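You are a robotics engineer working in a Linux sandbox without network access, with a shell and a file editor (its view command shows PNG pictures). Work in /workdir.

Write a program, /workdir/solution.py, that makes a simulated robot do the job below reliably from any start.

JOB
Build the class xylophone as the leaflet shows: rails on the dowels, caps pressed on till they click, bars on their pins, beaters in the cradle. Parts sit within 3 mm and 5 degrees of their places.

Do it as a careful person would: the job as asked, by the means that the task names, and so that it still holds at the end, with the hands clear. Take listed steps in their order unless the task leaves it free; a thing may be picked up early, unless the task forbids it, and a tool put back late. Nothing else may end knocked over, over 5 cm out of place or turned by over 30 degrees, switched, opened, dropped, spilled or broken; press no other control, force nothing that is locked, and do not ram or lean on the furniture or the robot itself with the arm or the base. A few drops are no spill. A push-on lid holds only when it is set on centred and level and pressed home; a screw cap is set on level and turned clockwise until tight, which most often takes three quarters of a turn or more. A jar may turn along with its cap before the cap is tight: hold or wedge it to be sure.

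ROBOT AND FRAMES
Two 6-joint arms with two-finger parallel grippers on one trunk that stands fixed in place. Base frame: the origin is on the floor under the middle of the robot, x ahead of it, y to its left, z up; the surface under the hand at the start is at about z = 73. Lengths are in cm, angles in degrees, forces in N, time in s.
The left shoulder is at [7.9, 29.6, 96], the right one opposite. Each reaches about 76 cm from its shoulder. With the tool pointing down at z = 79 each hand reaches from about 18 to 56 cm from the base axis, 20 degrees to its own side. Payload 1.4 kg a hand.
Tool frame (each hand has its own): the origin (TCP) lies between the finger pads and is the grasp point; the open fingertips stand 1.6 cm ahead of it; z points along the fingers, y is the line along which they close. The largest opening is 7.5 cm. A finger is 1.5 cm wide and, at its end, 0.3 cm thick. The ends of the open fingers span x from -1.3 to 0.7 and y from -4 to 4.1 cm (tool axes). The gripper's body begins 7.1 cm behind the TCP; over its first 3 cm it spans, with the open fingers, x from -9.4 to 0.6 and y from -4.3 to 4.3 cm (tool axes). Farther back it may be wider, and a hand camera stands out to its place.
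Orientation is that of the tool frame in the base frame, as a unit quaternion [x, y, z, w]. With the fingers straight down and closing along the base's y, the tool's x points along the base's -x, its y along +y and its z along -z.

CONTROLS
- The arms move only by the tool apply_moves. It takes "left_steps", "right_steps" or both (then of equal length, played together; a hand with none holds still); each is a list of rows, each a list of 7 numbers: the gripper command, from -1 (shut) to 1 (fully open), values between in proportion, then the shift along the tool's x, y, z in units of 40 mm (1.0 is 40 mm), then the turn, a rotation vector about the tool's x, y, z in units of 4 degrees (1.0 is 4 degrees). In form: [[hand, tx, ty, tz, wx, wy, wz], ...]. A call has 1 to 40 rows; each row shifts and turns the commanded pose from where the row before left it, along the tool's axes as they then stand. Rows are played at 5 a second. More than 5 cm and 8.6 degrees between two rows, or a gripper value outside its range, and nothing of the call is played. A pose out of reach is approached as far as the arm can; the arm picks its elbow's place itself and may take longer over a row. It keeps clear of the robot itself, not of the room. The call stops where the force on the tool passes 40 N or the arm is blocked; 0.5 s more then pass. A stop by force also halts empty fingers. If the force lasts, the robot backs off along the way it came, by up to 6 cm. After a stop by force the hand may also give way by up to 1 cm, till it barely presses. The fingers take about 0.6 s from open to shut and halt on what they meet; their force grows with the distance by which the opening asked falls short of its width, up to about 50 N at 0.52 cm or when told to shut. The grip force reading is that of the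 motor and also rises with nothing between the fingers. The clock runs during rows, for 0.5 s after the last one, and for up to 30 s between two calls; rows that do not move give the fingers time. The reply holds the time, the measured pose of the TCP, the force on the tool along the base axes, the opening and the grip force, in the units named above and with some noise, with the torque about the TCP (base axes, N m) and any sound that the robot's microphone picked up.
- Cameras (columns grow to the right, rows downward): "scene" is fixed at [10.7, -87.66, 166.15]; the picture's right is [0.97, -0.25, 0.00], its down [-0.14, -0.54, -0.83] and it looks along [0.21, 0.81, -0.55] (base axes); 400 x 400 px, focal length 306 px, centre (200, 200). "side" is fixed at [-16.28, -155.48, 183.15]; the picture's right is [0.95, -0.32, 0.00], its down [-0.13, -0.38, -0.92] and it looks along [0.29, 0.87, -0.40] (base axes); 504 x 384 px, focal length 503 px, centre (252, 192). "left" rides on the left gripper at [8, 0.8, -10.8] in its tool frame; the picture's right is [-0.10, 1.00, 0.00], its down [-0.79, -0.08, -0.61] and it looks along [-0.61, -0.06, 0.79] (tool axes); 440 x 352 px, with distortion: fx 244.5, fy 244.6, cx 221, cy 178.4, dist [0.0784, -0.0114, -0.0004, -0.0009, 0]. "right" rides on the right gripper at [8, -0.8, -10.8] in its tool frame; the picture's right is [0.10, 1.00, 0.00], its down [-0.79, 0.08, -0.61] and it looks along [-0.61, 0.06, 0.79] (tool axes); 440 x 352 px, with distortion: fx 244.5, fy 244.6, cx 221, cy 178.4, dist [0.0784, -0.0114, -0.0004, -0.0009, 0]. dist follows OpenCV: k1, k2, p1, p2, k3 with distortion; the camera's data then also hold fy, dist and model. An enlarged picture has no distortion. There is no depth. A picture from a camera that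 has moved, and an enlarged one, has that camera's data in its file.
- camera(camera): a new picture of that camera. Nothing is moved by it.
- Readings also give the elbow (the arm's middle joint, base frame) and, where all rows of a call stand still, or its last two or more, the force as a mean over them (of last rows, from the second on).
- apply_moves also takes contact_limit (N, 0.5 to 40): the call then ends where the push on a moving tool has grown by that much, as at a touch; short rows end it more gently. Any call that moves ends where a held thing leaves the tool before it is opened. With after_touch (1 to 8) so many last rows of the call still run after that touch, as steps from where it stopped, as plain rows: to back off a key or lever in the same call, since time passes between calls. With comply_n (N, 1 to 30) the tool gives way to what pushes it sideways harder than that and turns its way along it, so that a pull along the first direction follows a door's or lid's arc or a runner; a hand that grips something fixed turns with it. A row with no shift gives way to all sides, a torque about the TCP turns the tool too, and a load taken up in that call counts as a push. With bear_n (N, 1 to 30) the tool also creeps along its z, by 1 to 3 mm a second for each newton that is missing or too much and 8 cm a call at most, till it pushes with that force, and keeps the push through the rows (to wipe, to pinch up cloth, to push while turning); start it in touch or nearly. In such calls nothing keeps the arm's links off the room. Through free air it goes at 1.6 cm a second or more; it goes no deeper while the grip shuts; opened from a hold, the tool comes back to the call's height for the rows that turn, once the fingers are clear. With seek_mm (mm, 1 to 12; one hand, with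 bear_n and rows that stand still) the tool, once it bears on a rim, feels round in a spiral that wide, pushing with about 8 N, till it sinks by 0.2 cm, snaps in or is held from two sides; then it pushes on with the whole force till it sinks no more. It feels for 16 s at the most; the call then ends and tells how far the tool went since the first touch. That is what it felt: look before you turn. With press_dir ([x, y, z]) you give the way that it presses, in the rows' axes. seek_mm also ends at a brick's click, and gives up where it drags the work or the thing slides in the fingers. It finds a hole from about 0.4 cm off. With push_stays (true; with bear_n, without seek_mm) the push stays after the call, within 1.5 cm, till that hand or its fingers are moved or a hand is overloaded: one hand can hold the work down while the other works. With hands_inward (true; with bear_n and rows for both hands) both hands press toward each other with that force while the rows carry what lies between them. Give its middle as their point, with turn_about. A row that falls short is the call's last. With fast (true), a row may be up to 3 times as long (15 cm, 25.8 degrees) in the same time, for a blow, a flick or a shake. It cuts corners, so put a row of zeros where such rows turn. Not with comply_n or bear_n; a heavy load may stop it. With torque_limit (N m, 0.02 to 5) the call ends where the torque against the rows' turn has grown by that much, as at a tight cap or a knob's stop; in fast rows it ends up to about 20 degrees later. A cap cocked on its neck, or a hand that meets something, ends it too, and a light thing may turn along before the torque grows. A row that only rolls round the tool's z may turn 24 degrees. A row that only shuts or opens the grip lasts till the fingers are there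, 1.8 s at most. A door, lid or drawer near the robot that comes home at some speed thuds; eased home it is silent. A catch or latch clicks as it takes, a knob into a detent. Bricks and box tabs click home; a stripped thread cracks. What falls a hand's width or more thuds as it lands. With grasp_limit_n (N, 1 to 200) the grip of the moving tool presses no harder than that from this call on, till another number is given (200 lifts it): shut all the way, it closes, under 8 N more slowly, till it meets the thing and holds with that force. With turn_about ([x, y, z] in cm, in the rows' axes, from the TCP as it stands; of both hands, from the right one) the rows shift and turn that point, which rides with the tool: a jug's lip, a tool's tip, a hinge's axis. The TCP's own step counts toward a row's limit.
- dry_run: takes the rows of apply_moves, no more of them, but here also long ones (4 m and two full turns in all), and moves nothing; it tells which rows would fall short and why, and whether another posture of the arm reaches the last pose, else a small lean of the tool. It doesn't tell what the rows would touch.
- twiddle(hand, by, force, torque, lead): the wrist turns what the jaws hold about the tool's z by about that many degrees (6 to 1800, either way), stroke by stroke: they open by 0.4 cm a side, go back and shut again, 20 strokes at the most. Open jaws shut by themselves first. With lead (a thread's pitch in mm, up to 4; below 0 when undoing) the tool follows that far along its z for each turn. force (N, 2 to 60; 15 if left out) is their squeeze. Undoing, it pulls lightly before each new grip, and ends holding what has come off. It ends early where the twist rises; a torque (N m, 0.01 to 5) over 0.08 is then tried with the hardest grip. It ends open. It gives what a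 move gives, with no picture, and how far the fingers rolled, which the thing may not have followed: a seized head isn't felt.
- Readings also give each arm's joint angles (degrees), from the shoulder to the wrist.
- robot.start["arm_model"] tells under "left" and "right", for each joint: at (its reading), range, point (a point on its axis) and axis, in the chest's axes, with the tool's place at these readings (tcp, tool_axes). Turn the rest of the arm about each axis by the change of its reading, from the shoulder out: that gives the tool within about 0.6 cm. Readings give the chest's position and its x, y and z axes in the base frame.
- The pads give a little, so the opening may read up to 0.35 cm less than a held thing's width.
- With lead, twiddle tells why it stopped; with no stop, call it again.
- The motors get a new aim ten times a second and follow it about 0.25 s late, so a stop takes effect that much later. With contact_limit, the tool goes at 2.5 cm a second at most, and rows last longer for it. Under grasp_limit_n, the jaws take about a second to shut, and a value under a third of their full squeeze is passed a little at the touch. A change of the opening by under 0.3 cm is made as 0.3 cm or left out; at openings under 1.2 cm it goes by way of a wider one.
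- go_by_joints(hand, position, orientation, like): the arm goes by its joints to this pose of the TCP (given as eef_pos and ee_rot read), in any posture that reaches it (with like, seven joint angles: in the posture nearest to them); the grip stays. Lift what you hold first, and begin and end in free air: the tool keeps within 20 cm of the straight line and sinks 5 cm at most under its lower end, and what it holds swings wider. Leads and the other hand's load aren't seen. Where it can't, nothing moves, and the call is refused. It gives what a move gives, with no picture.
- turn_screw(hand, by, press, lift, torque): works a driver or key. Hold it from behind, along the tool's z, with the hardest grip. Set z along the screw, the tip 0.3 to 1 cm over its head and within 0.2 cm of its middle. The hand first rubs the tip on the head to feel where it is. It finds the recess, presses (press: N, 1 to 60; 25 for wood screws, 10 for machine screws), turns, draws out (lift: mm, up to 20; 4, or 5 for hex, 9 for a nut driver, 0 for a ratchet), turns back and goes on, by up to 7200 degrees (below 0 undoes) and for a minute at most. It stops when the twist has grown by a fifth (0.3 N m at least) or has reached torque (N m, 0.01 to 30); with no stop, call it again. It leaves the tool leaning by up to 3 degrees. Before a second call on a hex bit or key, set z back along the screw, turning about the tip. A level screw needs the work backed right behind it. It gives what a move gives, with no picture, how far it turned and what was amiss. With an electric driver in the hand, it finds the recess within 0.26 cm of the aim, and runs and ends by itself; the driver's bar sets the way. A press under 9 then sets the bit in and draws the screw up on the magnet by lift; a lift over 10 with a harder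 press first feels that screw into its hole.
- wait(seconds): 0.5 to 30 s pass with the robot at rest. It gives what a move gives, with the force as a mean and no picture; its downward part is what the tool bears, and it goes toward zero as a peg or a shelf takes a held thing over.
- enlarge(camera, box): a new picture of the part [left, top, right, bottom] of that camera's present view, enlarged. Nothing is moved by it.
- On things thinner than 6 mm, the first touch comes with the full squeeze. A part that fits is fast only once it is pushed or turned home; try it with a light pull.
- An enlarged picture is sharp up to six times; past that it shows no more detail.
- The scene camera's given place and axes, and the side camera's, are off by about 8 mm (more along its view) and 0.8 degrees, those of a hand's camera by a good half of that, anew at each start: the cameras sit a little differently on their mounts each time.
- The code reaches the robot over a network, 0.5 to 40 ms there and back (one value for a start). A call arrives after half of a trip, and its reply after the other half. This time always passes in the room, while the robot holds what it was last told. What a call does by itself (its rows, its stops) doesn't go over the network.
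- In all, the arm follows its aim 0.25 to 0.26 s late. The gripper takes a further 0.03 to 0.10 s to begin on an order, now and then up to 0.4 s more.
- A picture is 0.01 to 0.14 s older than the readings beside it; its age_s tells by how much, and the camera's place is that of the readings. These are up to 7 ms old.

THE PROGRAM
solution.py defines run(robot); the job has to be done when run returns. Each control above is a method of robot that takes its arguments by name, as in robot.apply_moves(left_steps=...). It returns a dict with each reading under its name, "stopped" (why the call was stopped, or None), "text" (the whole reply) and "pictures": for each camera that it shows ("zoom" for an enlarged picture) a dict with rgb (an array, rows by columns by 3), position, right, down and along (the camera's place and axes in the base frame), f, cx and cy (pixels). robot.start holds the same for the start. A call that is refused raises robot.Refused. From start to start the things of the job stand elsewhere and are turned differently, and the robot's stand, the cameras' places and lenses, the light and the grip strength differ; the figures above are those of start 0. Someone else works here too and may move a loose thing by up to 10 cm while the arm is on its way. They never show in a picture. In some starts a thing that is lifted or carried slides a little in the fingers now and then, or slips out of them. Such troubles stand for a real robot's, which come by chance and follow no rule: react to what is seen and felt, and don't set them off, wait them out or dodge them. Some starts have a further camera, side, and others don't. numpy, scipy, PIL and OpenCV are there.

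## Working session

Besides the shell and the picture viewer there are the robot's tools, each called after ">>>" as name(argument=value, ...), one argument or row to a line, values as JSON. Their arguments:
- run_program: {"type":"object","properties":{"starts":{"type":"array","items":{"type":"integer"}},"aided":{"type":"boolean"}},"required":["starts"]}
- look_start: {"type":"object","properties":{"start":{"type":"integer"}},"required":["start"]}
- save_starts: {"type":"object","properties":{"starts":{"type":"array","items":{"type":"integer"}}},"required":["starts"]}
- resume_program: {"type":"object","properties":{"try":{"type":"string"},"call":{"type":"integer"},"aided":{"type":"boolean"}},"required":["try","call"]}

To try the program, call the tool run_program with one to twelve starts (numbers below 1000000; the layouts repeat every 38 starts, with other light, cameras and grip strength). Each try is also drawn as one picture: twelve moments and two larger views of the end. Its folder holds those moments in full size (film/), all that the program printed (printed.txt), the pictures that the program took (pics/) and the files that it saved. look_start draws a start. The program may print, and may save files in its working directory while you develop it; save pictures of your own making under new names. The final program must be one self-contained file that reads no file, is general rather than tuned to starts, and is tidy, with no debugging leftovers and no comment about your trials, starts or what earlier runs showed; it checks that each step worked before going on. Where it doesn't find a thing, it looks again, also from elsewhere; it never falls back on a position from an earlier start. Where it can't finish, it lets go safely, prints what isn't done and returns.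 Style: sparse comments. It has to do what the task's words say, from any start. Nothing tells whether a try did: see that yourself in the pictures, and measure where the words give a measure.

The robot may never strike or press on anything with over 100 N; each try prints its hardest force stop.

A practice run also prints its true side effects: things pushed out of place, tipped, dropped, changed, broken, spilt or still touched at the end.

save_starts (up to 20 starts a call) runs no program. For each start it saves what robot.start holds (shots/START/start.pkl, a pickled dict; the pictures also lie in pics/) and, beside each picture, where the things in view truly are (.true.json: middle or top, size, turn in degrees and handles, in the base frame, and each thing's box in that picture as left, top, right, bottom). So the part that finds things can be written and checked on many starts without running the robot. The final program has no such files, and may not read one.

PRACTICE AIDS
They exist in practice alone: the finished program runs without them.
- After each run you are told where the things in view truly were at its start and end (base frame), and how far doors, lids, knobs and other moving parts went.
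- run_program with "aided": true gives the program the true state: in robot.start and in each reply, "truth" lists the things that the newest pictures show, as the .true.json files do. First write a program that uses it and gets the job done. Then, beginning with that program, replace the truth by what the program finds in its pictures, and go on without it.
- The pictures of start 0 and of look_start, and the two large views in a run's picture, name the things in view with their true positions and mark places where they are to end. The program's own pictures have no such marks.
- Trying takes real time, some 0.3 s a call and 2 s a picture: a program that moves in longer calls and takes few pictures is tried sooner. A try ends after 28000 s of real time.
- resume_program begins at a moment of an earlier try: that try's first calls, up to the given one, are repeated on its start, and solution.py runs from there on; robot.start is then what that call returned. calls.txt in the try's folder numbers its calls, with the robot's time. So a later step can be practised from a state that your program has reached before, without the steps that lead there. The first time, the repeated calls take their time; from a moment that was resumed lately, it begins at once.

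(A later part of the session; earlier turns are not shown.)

```bash
cd /workdir && ls && wc -l src/*.py && cat src/h_job.py
```

```text
dev
pics
runs
shots
solution.py
src
start0
tmp
  153 src/a_kin.py
  146 src/b_model.py
  284 src/c_vision.py
  253 src/d_arm.py
  295 src/e_kit.py
  166 src/f_plan.py
  287 src/g_eyes.py
  306 src/h_job.py
 1890 total


# ---------------------------------------------------------------- the job

class Job:
    def __init__(self, robot):
        self.kit = Kit()
        self.eyes = Eyes(self.kit)
        self.arms = [Arm(robot, "left"), Arm(robot, "right")]
        self.shunned = []

    def home(self, arm):
        return tool((26, 47 * arm.side, 95), 40 * DEG * arm.side, 10 * DEG)

    def park(self, arm):
        if np.linalg.norm(arm.T[:3, 3] - self.home(arm)[:3, 3]) > 8:
            arm.run(route(self.kit, arm, self.home(arm)))

    def find_bearings(self, arm):
        """Finds how the arm's camera sits, and then where the box is."""
        found, others = [], [tool((x, y * arm.side, 95), 0, 5 * DEG) for x, y in ((30, 35), (30, 25), (38, 42))]
        for T in [self.home(arm)] + others:
            arm.swing(T)
            found.append(self.eyes.find_camera(arm))
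            if found[-1][0] > 0.8:
                break
        arm.eye = max(found, key=lambda f: f[0])[1]
        for x, y in ((30, 8), (34, 20), (34, -4), (40, 10), (30, 32)):
            arm.swing(tool((x, y * arm.side, 97), 0, 5 * DEG))
            if self.eyes.find_box(arm):
                return
        raise Trouble("the box isn't seen")

    def travel(self, arm, goal, opening=0):
        self.park(self.arms[arm is self.arms[0]])
        if 0 < opening < arm.opening:
            arm.fingers(opening)
        arm.run(route(self.kit, arm, goal))
        if opening > arm.opening:
            arm.fingers(opening)
        arm.anchor()

    def camera_over(self, point, height):
        """Brings a camera over the point; returns its arm, or None if it doesn't get there."""
        arm = self.arms[int(point[1] < self.kit.T[1, 3])]
        goal = view(arm, point, height)
        if goal is not None:
            with contextlib.suppress(Trouble):
                self.travel(arm, goal, 7.5)
                return arm
        return None

    def look_at(self, point, height=19, least=0.78):
        arm = self.camera_over(point, height)
        if arm:
            self.eyes.scan(arm, self.eyes.look(arm), least)

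    def look_for(self, part, height, aside=0, around=True):
        arm = self.camera_over(apply(part.T, part.mark) + aside, height)
        return arm is not None and self.eyes.see_lying(arm, part, around)

    def read_letters(self, part):
        """Looks at a bar that stands on its edge from both sides, to tell its top from its underside."""
        for side in (1, -1):
            if part.kind in BARS and part.T is not None and abs(part.T[2, 1]) > 0.7:
                self.look_for(part, 14, side * 11 * unit(part.T[:3, 2] * (1, 1, 0)))

    def survey(self):
        for arm in self.arms:
            arm.swing(self.home(arm))
        for arm in self.arms:
            self.find_bearings(arm)
            for x, y in ((-16, 8), (-15, 30), (9, 35)):
                self.look_at(apply(self.kit.T, (x, y * arm.side, 0)))
            self.park(arm)

    def search(self, parts):
        """Looks all over till these parts are found: first where one was last, and in the end from closer by."""
        grid = [(19, 32), (5, 48), (-17, 46), (-22, 26), (-23, 6), (-6, 8), (6, 8), (-4, 28)]
        points = [apply(self.kit.T, (x, y * side, 0)) for x, y in grid for side in (-1, 1)]
        last = [np.r_[p.last[:2], self.kit.T[2, 3]] for p in parts if p.T is None and p.last is not None][:1]
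        if last:
            points = last + sorted(points, key=lambda point: np.linalg.norm(point - last[0]))
        for height, least in ((19, 0.72), (13, 0.6)):
            for point in points:
                if any(p.T is None for p in parts):
                    self.look_at(point, height, least)
            for part in parts:
                if part.T is None and part.hint[1] is not None:
                    part.T = part.hint[1]
                    if not self.look_for(part, 17):
                        self.eyes.disprove(part)
        for part in parts:
            part.last = None

    def find_again(self, arm, part, around=True):
        """Looks at the part that the arm has come for; it may have been moved meanwhile."""
        before = part.T
        if not self.eyes.see_lying(arm, part, around) and around:
            self.eyes.disprove(part)
            raise Trouble(f"the {part.name} isn't where it was")
        if np.linalg.norm(diff(part.T, before) * (1, 1, 1, 10, 10, 10)) > 1.2:
            raise Trouble(f"the {part.name} has moved")

    def pick(self, part, arm, grip):
        mark, approach = apply(part.T, part.mark), grip.pose @ pose(Y * (grip.spares[0] - grip.spares[1]) / 2)
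        hover = shifted(part.T @ approach, Z * HOVER)
        outlook = view(arm, mark, 15) if hidden(arm, hover, mark) else None
        self.travel(arm, hover if outlook is None else outlook, grip.width + grip.spares.sum())
        self.shunned.append((part, arm, grip.pose))
        self.find_again(arm, part)
        if outlook is not None:
            self.travel(arm, shifted(part.T @ approach, Z * HOVER))
            self.eyes.look(arm)
        for _ in range(3):
            goal = part.T @ approach
            up = unit(Z - goal[:3, 1] * goal[2, 1])
            arm.line(shifted(goal, up * 1.8), 0.7)
            if not arm.lower(goal, up=up):
                raise Trouble(f"the fingers don't get down around the {part.name}")
            self.find_again(arm, part, around=False)
            if np.linalg.norm(apply(arm.T, Z * PAD) - apply(part.T @ approach, Z * PAD)) < 0.45:
                break
        held = inv(part.T) @ arm.T
        held = held @ pose(Y * apply(inv(held) @ grip.pose, Z * PAD)[1])
        arm.fingers(0)
        if not (grip.width - 0.45 if grip.square else 0.6) < arm.gap < grip.width + 0.2:
            part.lose()
            raise Trouble(f"the fingers didn't close on the {part.name}")
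        arm.holds, arm.grip, arm.width = part, held, arm.gap
        arm.rise(2.5)

    def offset(self, arm, target):
        return arm.holds.misses(arm.T @ inv(arm.grip), target)

    def check_hold(self, arm, target):
        """A cap doesn't show against the box, nor a beater against the board; there the fingers' gap has to do."""
        faint = arm.holds.kind in ("cap", "beater")
        if not (abs(arm.gap - arm.width) < 0.3 and (self.eyes.see_held(arm, target) or faint)):
            raise Trouble(f"the {arm.holds.name} isn't seen between the fingers")
        if arm.slack(target @ arm.grip) < 0:
            raise Trouble(f"the {arm.holds.name} has slid in the fingers")

    def sink(self, arm, target, guide):
        """Lets the held part down onto its pins or dowels and leans on it lightly; tells whether it slid over them."""
        def height():
            return self.offset(arm, target)[:, 2].mean()

        arm.lower(shifted(target @ arm.grip, Z * (guide - 0.5)), free=False)
        for force in (3, 6):
            if height() > guide - 0.4:
                arm.bear(-Z * force)
        return height() < guide - 0.4

    def lower_onto(self, arm, target):
        """Brings the held part down over its pins or dowels, as far as it goes freely."""
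        guide = arm.holds.guide
        self.check_hold(arm, target)
        if np.abs(self.offset(arm, shifted(target, Z * (guide + 2)))).max() > 0.8:
            arm.line(shifted(target @ arm.grip, Z * (guide + 2)), 0.7)
        for aside in [(0, 0, 0)] * 3 + [rot(Z * a * DEG) @ X * 0.15 for a in (0, 180, 90, 270)]:
            aim = shifted(target, aside)
            arm.lower(shifted(aim @ arm.grip, Z * (guide + 0.6)))
            self.check_hold(arm, target)
            if self.sink(arm, aim, guide):
                arm.lower(target @ arm.grip, free=False)
                self.check_hold(arm, target)
                miss = np.abs(self.offset(arm, target))
                if miss[:, :2].max() < 0.45 and miss[:, 2].max() < 0.8:
                    return
            arm.rise(guide + 1.5 - self.offset(arm, target)[:, 2].min())
        raise Trouble(f"the {arm.holds.name} doesn't go on")

    def press(self, arm):
        """Presses down harder and harder till it clicks, or the hand begins to tip."""
        start = arm.T
        with contextlib.suppress(Trouble):
            for force in (10, 16, 21, 25, 29, 33, 37, 41):
                if not arm.clicked and np.linalg.norm(diff(arm.T, start)[3:]) < 5 * DEG:
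                    arm.bear(-Z * force)
        arm.bear(-Z * 0)

    def let_go(self, arm):
        """Opens and rises; a hand that leans sideways first draws its lower finger out from under the part."""
        arm.holds = None
        arm.fingers(arm.gap + 0.5)
        if abs(arm.T[2, 1]) > 0.3:
            arm.line(arm.T @ pose(-Z * 2.5), 0.7)
        arm.rise(HOVER)

    def put_on(self, arm, target):
        part, arm.clicked = arm.holds, False
        self.travel(arm, shifted(target @ arm.grip, Z * (part.guide + 2)))
        self.lower_onto(arm, target)
        if part.kind == "cap":
            self.press(arm)
        part.T = target = part.unrolled(target)
        self.let_go(arm)
        if part.kind == "cap":
            fitted = arm.clicked
        else:
            relief = Relief(self.kit.obstacles())
            arm.fingers(next((w for w in (6, 4.5, 3) if relief.gaps(arm.T, hand_cloud(w), 0.5) > 0.5), arm.opening))
            fitted = self.eyes.see_lying(arm, part) and part.seated(target)
        if not fitted:
            raise Trouble(f"the {part.name} isn't seated")
        part.T, part.fitted = target, True

    def set_down(self, arm, spot):
        part = arm.holds
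        self.travel(arm, shifted(spot @ arm.grip, Z * HOVER))
        seen = self.eyes.see_held(arm, spot)
        arm.line(shifted(spot @ arm.grip, Z * 1.2), 0.7)
        arm.lower(shifted(spot @ arm.grip, -Z * 0.1), free=False)
        part.T = spot
        if not (seen and part.upright(spot)):
            part.lose()
            part.hint = 0.65, part.settled(spot)
        self.let_go(arm)

    def recover(self, arm):
        """Gets the hand empty and clear again after a step that went wrong."""
        for _ in range(3):
            with contextlib.suppress(Trouble):
                if arm.holds:
                    arm.fingers(0)
                    if arm.gap < 0.5:
                        arm.holds.lose(arm.T[:3, 3])
                        arm.holds = None
                if arm.holds:
                    self.set_down(arm, nearest_spot(self.kit, arm))
                elif arm.T[2, 3] < self.kit.T[2, 3] + 11:
                    arm.fingers(max(arm.opening, arm.gap + 0.5))
                    arm.rise(HOVER)
                return
        raise Trouble(f"the {arm.hand} arm doesn't get clear")

    def choose(self, kind, targets):
        """The part of this kind that is easiest to bring to the targets, and its next move."""
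        parts = [p for p in self.kit.parts if p.kind == kind and not p.fitted]
        for leeway in (2, 1, 0):
            self.kit.leeway = leeway
            self.search(parts + [p for p in self.kit.parts if p.last is not None])
            self.read_letters(parts[0])
            known = [p for p in parts if p.T is not None]
            if not known:
                raise Trouble(f"the {parts[0].name} isn't found")
            there = [p for p in known if (np.abs(apply(inv(self.kit.T), p.T[:3, 3])[:2]) < (11, 17)).all()]
            moves = [(p, plan(self.kit, self.arms, p, targets, [s[1:] for s in self.shunned if s[0] is p]))
                     for p in there or known]
            if any(move for _, move in moves):
                return min((m for m in moves if m[1]), key=lambda m: m[1].cost)
            for part in there or known:
                if not self.look_for(part, 15):
                    self.eyes.disprove(part)
        raise Trouble(f"the {parts[0].name} can't be taken where it lies")

    def fit(self, kind, place):
        targets = self.kit.T @ place @ Part(kind).turns
        self.shunned = []
        for _ in range(16):
            part, move = self.choose(kind, targets)
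            try:
                self.pick(part, move.arm, move.grip)
                if any(np.allclose(move.target, T) for T in targets):
                    self.put_on(move.arm, move.target)
                    return part
                self.set_down(move.arm, move.target)
            except Trouble:
                self.recover(move.arm)
        raise Trouble(f"the {part.name} doesn't get to its place")

    def stays(self, part):
        """Looks at a fitted part once more; if two views both have it off its place, it counts as loose again."""
        target = part.T
        for height in (15, 18):
            part.T = target
            if self.look_for(part, height, around=False) and part.seated(target, 0.9):
                part.T = target
                return True
        part.fitted = False
        return False

    def build(self):
        self.survey()
        self.search(self.kit.parts)
        for part, place in [(self.fit(kind, place), place) for kind, place in self.kit.steps()]:
            if not (part.firm or self.stays(part)):
                self.fit(part.kind, place)

    def finish(self):
        for arm in self.arms:
            with contextlib.suppress(Trouble):
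                if self.kit.T is not None:
                    self.recover(arm)
                    self.park(arm)


def run(robot):
    job = Job(robot)
    try:
        job.build()
    except Exception as trouble:
        left = ", ".join(part.name for part in job.kit.parts if not part.fitted)
        print(f"Not finished: {trouble}. Still to be fitted: {left}.")
    job.finish()
```

```bash
cd /workdir && cat src/d_arm.py
```

```text
# ---------------------------------------------------------------- an arm

class Trouble(Exception):
    """A step didn't go as planned."""


class Calibration:
    """What separates an arm's readings from its true pose, learnt from its pictures by a Kalman filter."""

    OFFSET, SAG, BASE, HAND, LOCAL, PLAY = slice(0, 6), slice(6, 10), slice(10, 16), slice(16, 22), slice(22, 28), 28
    BACKLASH, CENTRE, ROUGHNESS = 0.18 * DEG, pose((40, 0, 78)), spread(0.05, 0.12)
    PRIOR = block_diag(spread(2.5 * DEG, 2.5), np.diag(np.array([0.1, 0.15, 0.3, 0.3]) * DEG) ** 2,
                       spread((3, 3, 0.8), (1, 1, 3)), spread(0.12, 0.5))

    def __init__(self, side):
        self.side, self.x = side, np.zeros(29)
        self.x[self.SAG] = np.array([0.03, 0.08, 0.33, 0.2]) * DEG
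        self.P = block_diag(self.PRIOR, self.ROUGHNESS, self.BACKLASH ** 2)

    def base(self, x):
        return nudged(self.CENTRE, x[self.BASE]) @ inv(self.CENTRE)

    def tool(self, q, x=None):
        x = self.x if x is None else x
        link = q + x[self.OFFSET]
        link[1:5] += x[self.SAG] * gravity(link)
        link[0] += x[self.PLAY]
        return nudged(self.base(x) @ fk(self.side, link) @ nudged(np.eye(4), x[self.HAND]), x[self.LOCAL])

    def joints(self, T):
        """The readings at which the tool is truly at T (or a stack of poses), the swing's play left out."""
        x, T = self.x, T.copy()
        T[..., :3, 3] -= x[self.LOCAL][:3]
        T[..., :3, :3] = rot(-x[self.LOCAL][3:]) @ T[..., :3, :3]
        link = ik(self.side, inv(self.base(x)) @ T @ inv(nudged(np.eye(4), x[self.HAND])))
        link[..., 1:5] -= x[self.SAG] * gravity(link)
        return link - x[self.OFFSET]

    def slope(self, q):
        T = self.tool(q)
        return np.array([diff(self.tool(q, self.x + d), T) for d in 1e-4 * np.eye(29)]).T / 1e-4

    def doubt(self, q):
        H = self.slope(q)
        return H @ self.P @ H.T

    def follow(self, before, after):
        """A move takes up the swing's play, and leaves behind what was learnt about that one spot."""
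        step, keep, fresh = after - before, np.ones(29), np.zeros((29, 29))
        way = np.linalg.norm(step)
        keep[self.LOCAL] = near = np.exp(-way / 0.3)
        fresh[self.LOCAL, self.LOCAL] = (1 - near ** 2) * self.ROUGHNESS
        keep[self.PLAY] = loose = np.exp(-way / 0.05 - abs(step[0]) / self.BACKLASH)
        fresh[self.PLAY, self.PLAY] = (1 - loose ** 2) * (0.5 * self.BACKLASH) ** 2
        self.x[self.LOCAL] *= near
        self.x[self.PLAY] = np.clip(self.x[self.PLAY] - step[0], -self.BACKLASH, self.BACKLASH)
        self.P = self.P * np.outer(keep, keep) + fresh

    def surprise(self, q, T, info):
        d = diff(T, self.tool(q))
        return d @ np.linalg.solve(np.eye(6) + info @ (self.doubt(q) + spread(0.08, 0.2)), info @ d)

    def learn(self, q, T, info):
        """Takes in that the tool was seen at T; a surprise is put down to this spot, or to a mistaken earlier look."""
        info = np.linalg.solve(np.eye(6) + info @ spread(0.02, 0.05), info)
        if self.surprise(q, T, info) > 20:
            d = diff(T, self.tool(q))
            self.P += block_diag(0.02 * (d[:3] @ d[:3]) * self.PRIOR, np.outer(d, d) + spread(0.1, 0.25), 0)
        start = self.x.copy()
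        for _ in range(2):
            H = self.slope(q)
            gain = self.P @ H.T @ np.linalg.solve(np.eye(6) + info @ H @ self.P @ H.T, info)
            self.x = start + gain @ (diff(T, self.tool(q)) + H @ (self.x - start))
        self.P = self.P - gain @ H @ self.P
        self.P = (self.P + self.P.T) / 2


class Arm:
    """Moves one tool to true poses, against the sag, friction and play of its joints."""

    STIFFNESS = np.array([8000, 8000, 8000, 2000, 2000, 2000])
    JERK = np.array([0.1, 0.25, 0.2, 0.25, 0.1, 0.1]) * DEG
    LAGS = np.array([[-0.3, -0.62, -0.7, -0.35, -0.3, -0.3], [0.3, 0.7, 0.35, 0.5, 0.3, 0.3]]) * DEG
    SUBSETS = np.array(list(itertools.product((0, 1), repeat=6)))

    def __init__(self, robot, hand):
        self.robot, self.hand, self.side = robot, hand, 1 if hand == "left" else -1
        self.cal, self.q, self.clicked = Calibration(self.side), None, False
        self.holds, self.grip, self.width = None, None, 0
        self.note(robot.start)
        self.aim, self.opening, self.sense = self.q.copy(), self.gap, np.ones(6)
        self.lags = self.LAGS.copy()
        self.lens = robot.start["pictures"][hand]
        self.mount = self.eye = inv(fk(self.side, self.q)) @ Picture(self.lens).read
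        self.anchor()

    @property
    def T(self):
        return self.cal.tool(self.q)

    def track(self, q, read):
        """Refines joint angles by the tool's pose; both are read coarsely rounded."""
        weight = 1 / np.array([0.008] * 3 + [0.04 * DEG] * 3)
        J = weight[:, None] * jacobian(self.side, q)
        q = q + np.linalg.solve(J.T @ J + np.eye(6) / (0.04 * DEG) ** 2, J.T @ (weight * diff(read, fk(self.side, q))))
        if self.q is not None:
            self.cal.follow(self.q, q)
        self.q = q

    def note(self, reply):
        own = {key.split("_", 1)[1]: value for key, value in reply.items() if key.startswith(self.hand + "_")}
        self.angles = list(own["joint angles"])
        q = (np.delete(self.angles, 2) - (0, 0, 90, 0, 90, 0)) * np.where((0, 1, 1, 1, 0, 0), 1, -self.side) * DEG
        self.track(q, pose(own["eef_pos"], Rotation.from_quat(own["ee_rot"]).as_matrix()))
        self.gap = own["finger_gap"]
        self.clicked |= any(sound in reply.get("heard", "") for sound in ("snap", "click"))

    def slack(self, T):
        return slack(self.side, self.cal.joints(T))

    def photo(self, point=None, zoom=1.0):
        """A picture from the hand's camera, enlarged about a point."""
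        size = np.array(self.lens["rgb"].shape[1::-1], float)
        middle = half = size / 2
        if point is not None:
            half, seen = half / zoom, apply(inv(self.T @ self.eye), point)
            middle = self.lens["f"] * seen[:2] / max(seen[2], 1) + (self.lens["cx"], self.lens["cy"])
            middle = np.clip(middle, half, size - half)
        box = np.r_[middle - half, middle + half].tolist()
        pic = Picture(self.robot.enlarge(camera=self.hand, box=box)["pictures"]["zoom"])
        self.track(self.q, pic.read @ inv(self.mount))
        return pic

    def play(self, aims, rest=0):
        """Sends joint aims as rows."""
        aims = list(aims) + [aims[-1]] * rest
        hand = float(np.clip(self.opening / 3.75 - 1, -1, 1))
        while aims:
            rows = []
            while aims and len(rows) < 40:
                D = inv(fk(self.side, self.aim)) @ fk(self.side, aims[0])
                parts = int(max(np.linalg.norm(D[:3, 3]) / 4.5, np.linalg.norm(rotvec(D)) / (8 * DEG))) + 1
                aim = aims.pop(0) if parts == 1 else self.aim + (aims[0] - self.aim) / parts
                D, self.aim = inv(fk(self.side, self.aim)) @ fk(self.side, aim), aim
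                rows.append([hand, *(D[:3, 3] / 4).tolist(), *(rotvec(D) / DEG / 4).tolist()])
            reply = self.robot.apply_moves(**{self.hand + "_steps": rows})
            self.note(reply)
            short = [key for key in reply if "out of reach" in key]
            if reply["stopped"] or short:
                self.aim = self.q.copy()
                if "commanded pose is now the measured one" not in reply["text"]:
                    self.anchor()
                raise Trouble(reply["stopped"] or f"the {self.hand} hand fell short at {reply[short[0]]}")

    def anchor(self):
        """Rows only add to the robot's command, so this sets it outright to the present aim."""
        T = fk(self.side, self.aim)
        try:
            self.note(self.robot.go_by_joints(hand=self.hand, position=T[:3, 3].tolist(), like=self.angles,
                                              orientation=Rotation.from_matrix(T[:3, :3]).as_quat().tolist()))
        except self.robot.Refused:
            pass

    def swing(self, goal):
        """Goes by the joints, high over everything."""
        self.aim = self.cal.joints(goal)
        self.anchor()
        self.settle()

    def settle(self):
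        for _ in range(6):
            before = self.q
            self.note(self.robot.wait(seconds=0.5))
            if np.abs(self.q - before).max() < 0.1 * DEG:
                return

    def fingers(self, opening):
        if 0.03 < abs(opening - self.opening) < 0.35:
            self.fingers(opening + 0.7)
        self.opening = opening
        self.play([self.aim], 1)

    def lag(self, sense):
        return np.where(sense > 0, self.lags[1], self.lags[0])

    def run(self, path):
        """Follows true poses, one a row, with each joint's aim ahead by its friction."""
        aims, last = [], self.q
        for q in self.cal.joints(np.array(path)):
            self.sense = np.where(np.abs(q - last) > 0.05 * DEG, np.sign(q - last), self.sense)
            last = q
            aims.append(q + self.lag(self.sense) + np.eye(6)[0] * self.sense[0] * self.cal.BACKLASH)
        self.play(aims, 1)

    def line(self, goal, pace=1.5):
        self.run(straight(self.T, goal, pace) or [goal])

    def ascent(self, T, height, pace=1.5):
        """Poses from T up to that height: straight up as far as the arm reaches, and on from there by the shoulder."""
        path = [T] + straight(T, shifted(T, Z * max(height - T[2, 3], 0)), pace)
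        q = self.cal.joints(np.array(path))
        good = 1 + np.cumprod(slack(self.side, q[1:]) > min(slack(self.side, q[0]), 1 * DEG)).sum()
        radius = np.hypot(T[0, 3] - 6, T[1, 3] - 30 * self.side)
        for k in range(good, len(path)):
            turn = (path[k][2, 3] - path[good - 1][2, 3]) / radius
            wrist = np.clip(Q_HIGH[3] - 2 * DEG - q[good - 1, 3], 0, turn)
            path[k] = self.cal.tool(q[good - 1] + (0, -turn, 0, wrist, 0, 0))
        return path

    def rise(self, by):
        self.run(self.ascent(self.T, self.T[2, 3] + max(by, 0.1), 0.7)[1:])

    def step(self, goal, free=True):
        """One short move. Joints that would have to start by a hair jump instead, so others stand in for them."""
        weight = 1 / np.array([0.03, 0.03, 0.15, 0.35 * DEG, 0.35 * DEG, 0.15 * DEG])
        J, d = weight[:, None] * jacobian(self.side, self.q), weight * diff(goal, self.T)
        some = J * self.SUBSETS[:, None]
        damped = some.transpose(0, 2, 1) @ some + np.eye(6) / (3 * DEG) ** 2
        moves = np.linalg.solve(damped, (d @ some)[..., None])[..., 0]
        smooth = moves * self.sense > 0.2 * DEG
        noise = np.where(smooth, 0.07 * DEG, self.JERK) * np.linalg.norm(J, axis=0) * self.SUBSETS
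        idle = (moves @ J[2] - d[2] / 2) * d[2] < -0.1
        best = np.argmin(((moves @ J.T - d) ** 2 + noise ** 2).sum(1) + 1000 * idle)
        move, active, before = moves[best], self.SUBSETS[best] > 0, self.q
        self.sense = np.where(active, np.sign(move), self.sense)
        move[0] += active[0] * (self.sense[0] * self.cal.BACKLASH + self.cal.x[self.cal.PLAY])
        resting = self.lags.mean(0) + 0.3 * (self.lag(self.sense) - self.lags.mean(0))
        self.play([before + move + np.where(active, self.lag(self.sense), resting)])
        miss = before + move - self.q
        if free:
            for j in np.flatnonzero(active):
                self.lags[int(self.sense[j] > 0), j] += 0.4 * np.clip(miss[j], -0.3 * DEG, 0.3 * DEG)
            self.lags = self.lags.clip(self.LAGS - 0.4 * DEG, self.LAGS + 0.4 * DEG)

    def lower(self, goal, pace=0.4, free=True, up=Z):
        """Goes down to goal in short steps, from the side of up; tells whether nothing was in the way."""
        stuck = 0
        for _ in range(25):
            height = self.T[2, 3] - goal[2, 3]
            ahead = height / max(round(height / pace), 1) + 0.2 * stuck * free
            self.step(shifted(goal, up / up[2] * (height - ahead)), free)
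            left = self.T[2, 3] - goal[2, 3]
            stuck = stuck + 1 if height - left < 0.08 else 0
            if left < 0.15 or stuck > 1 + free:
                return left < 0.3
        return False

    def bear(self, force):
        """Aims so far beyond where the tool is that the joints' springs give this force."""
        aim = self.q + self.lags.mean(0) + force @ jacobian(self.side, self.q)[:3] / self.STIFFNESS
        self.play([self.aim + (aim - self.aim) * (i + 1) / 3 for i in range(3)], 2)
```

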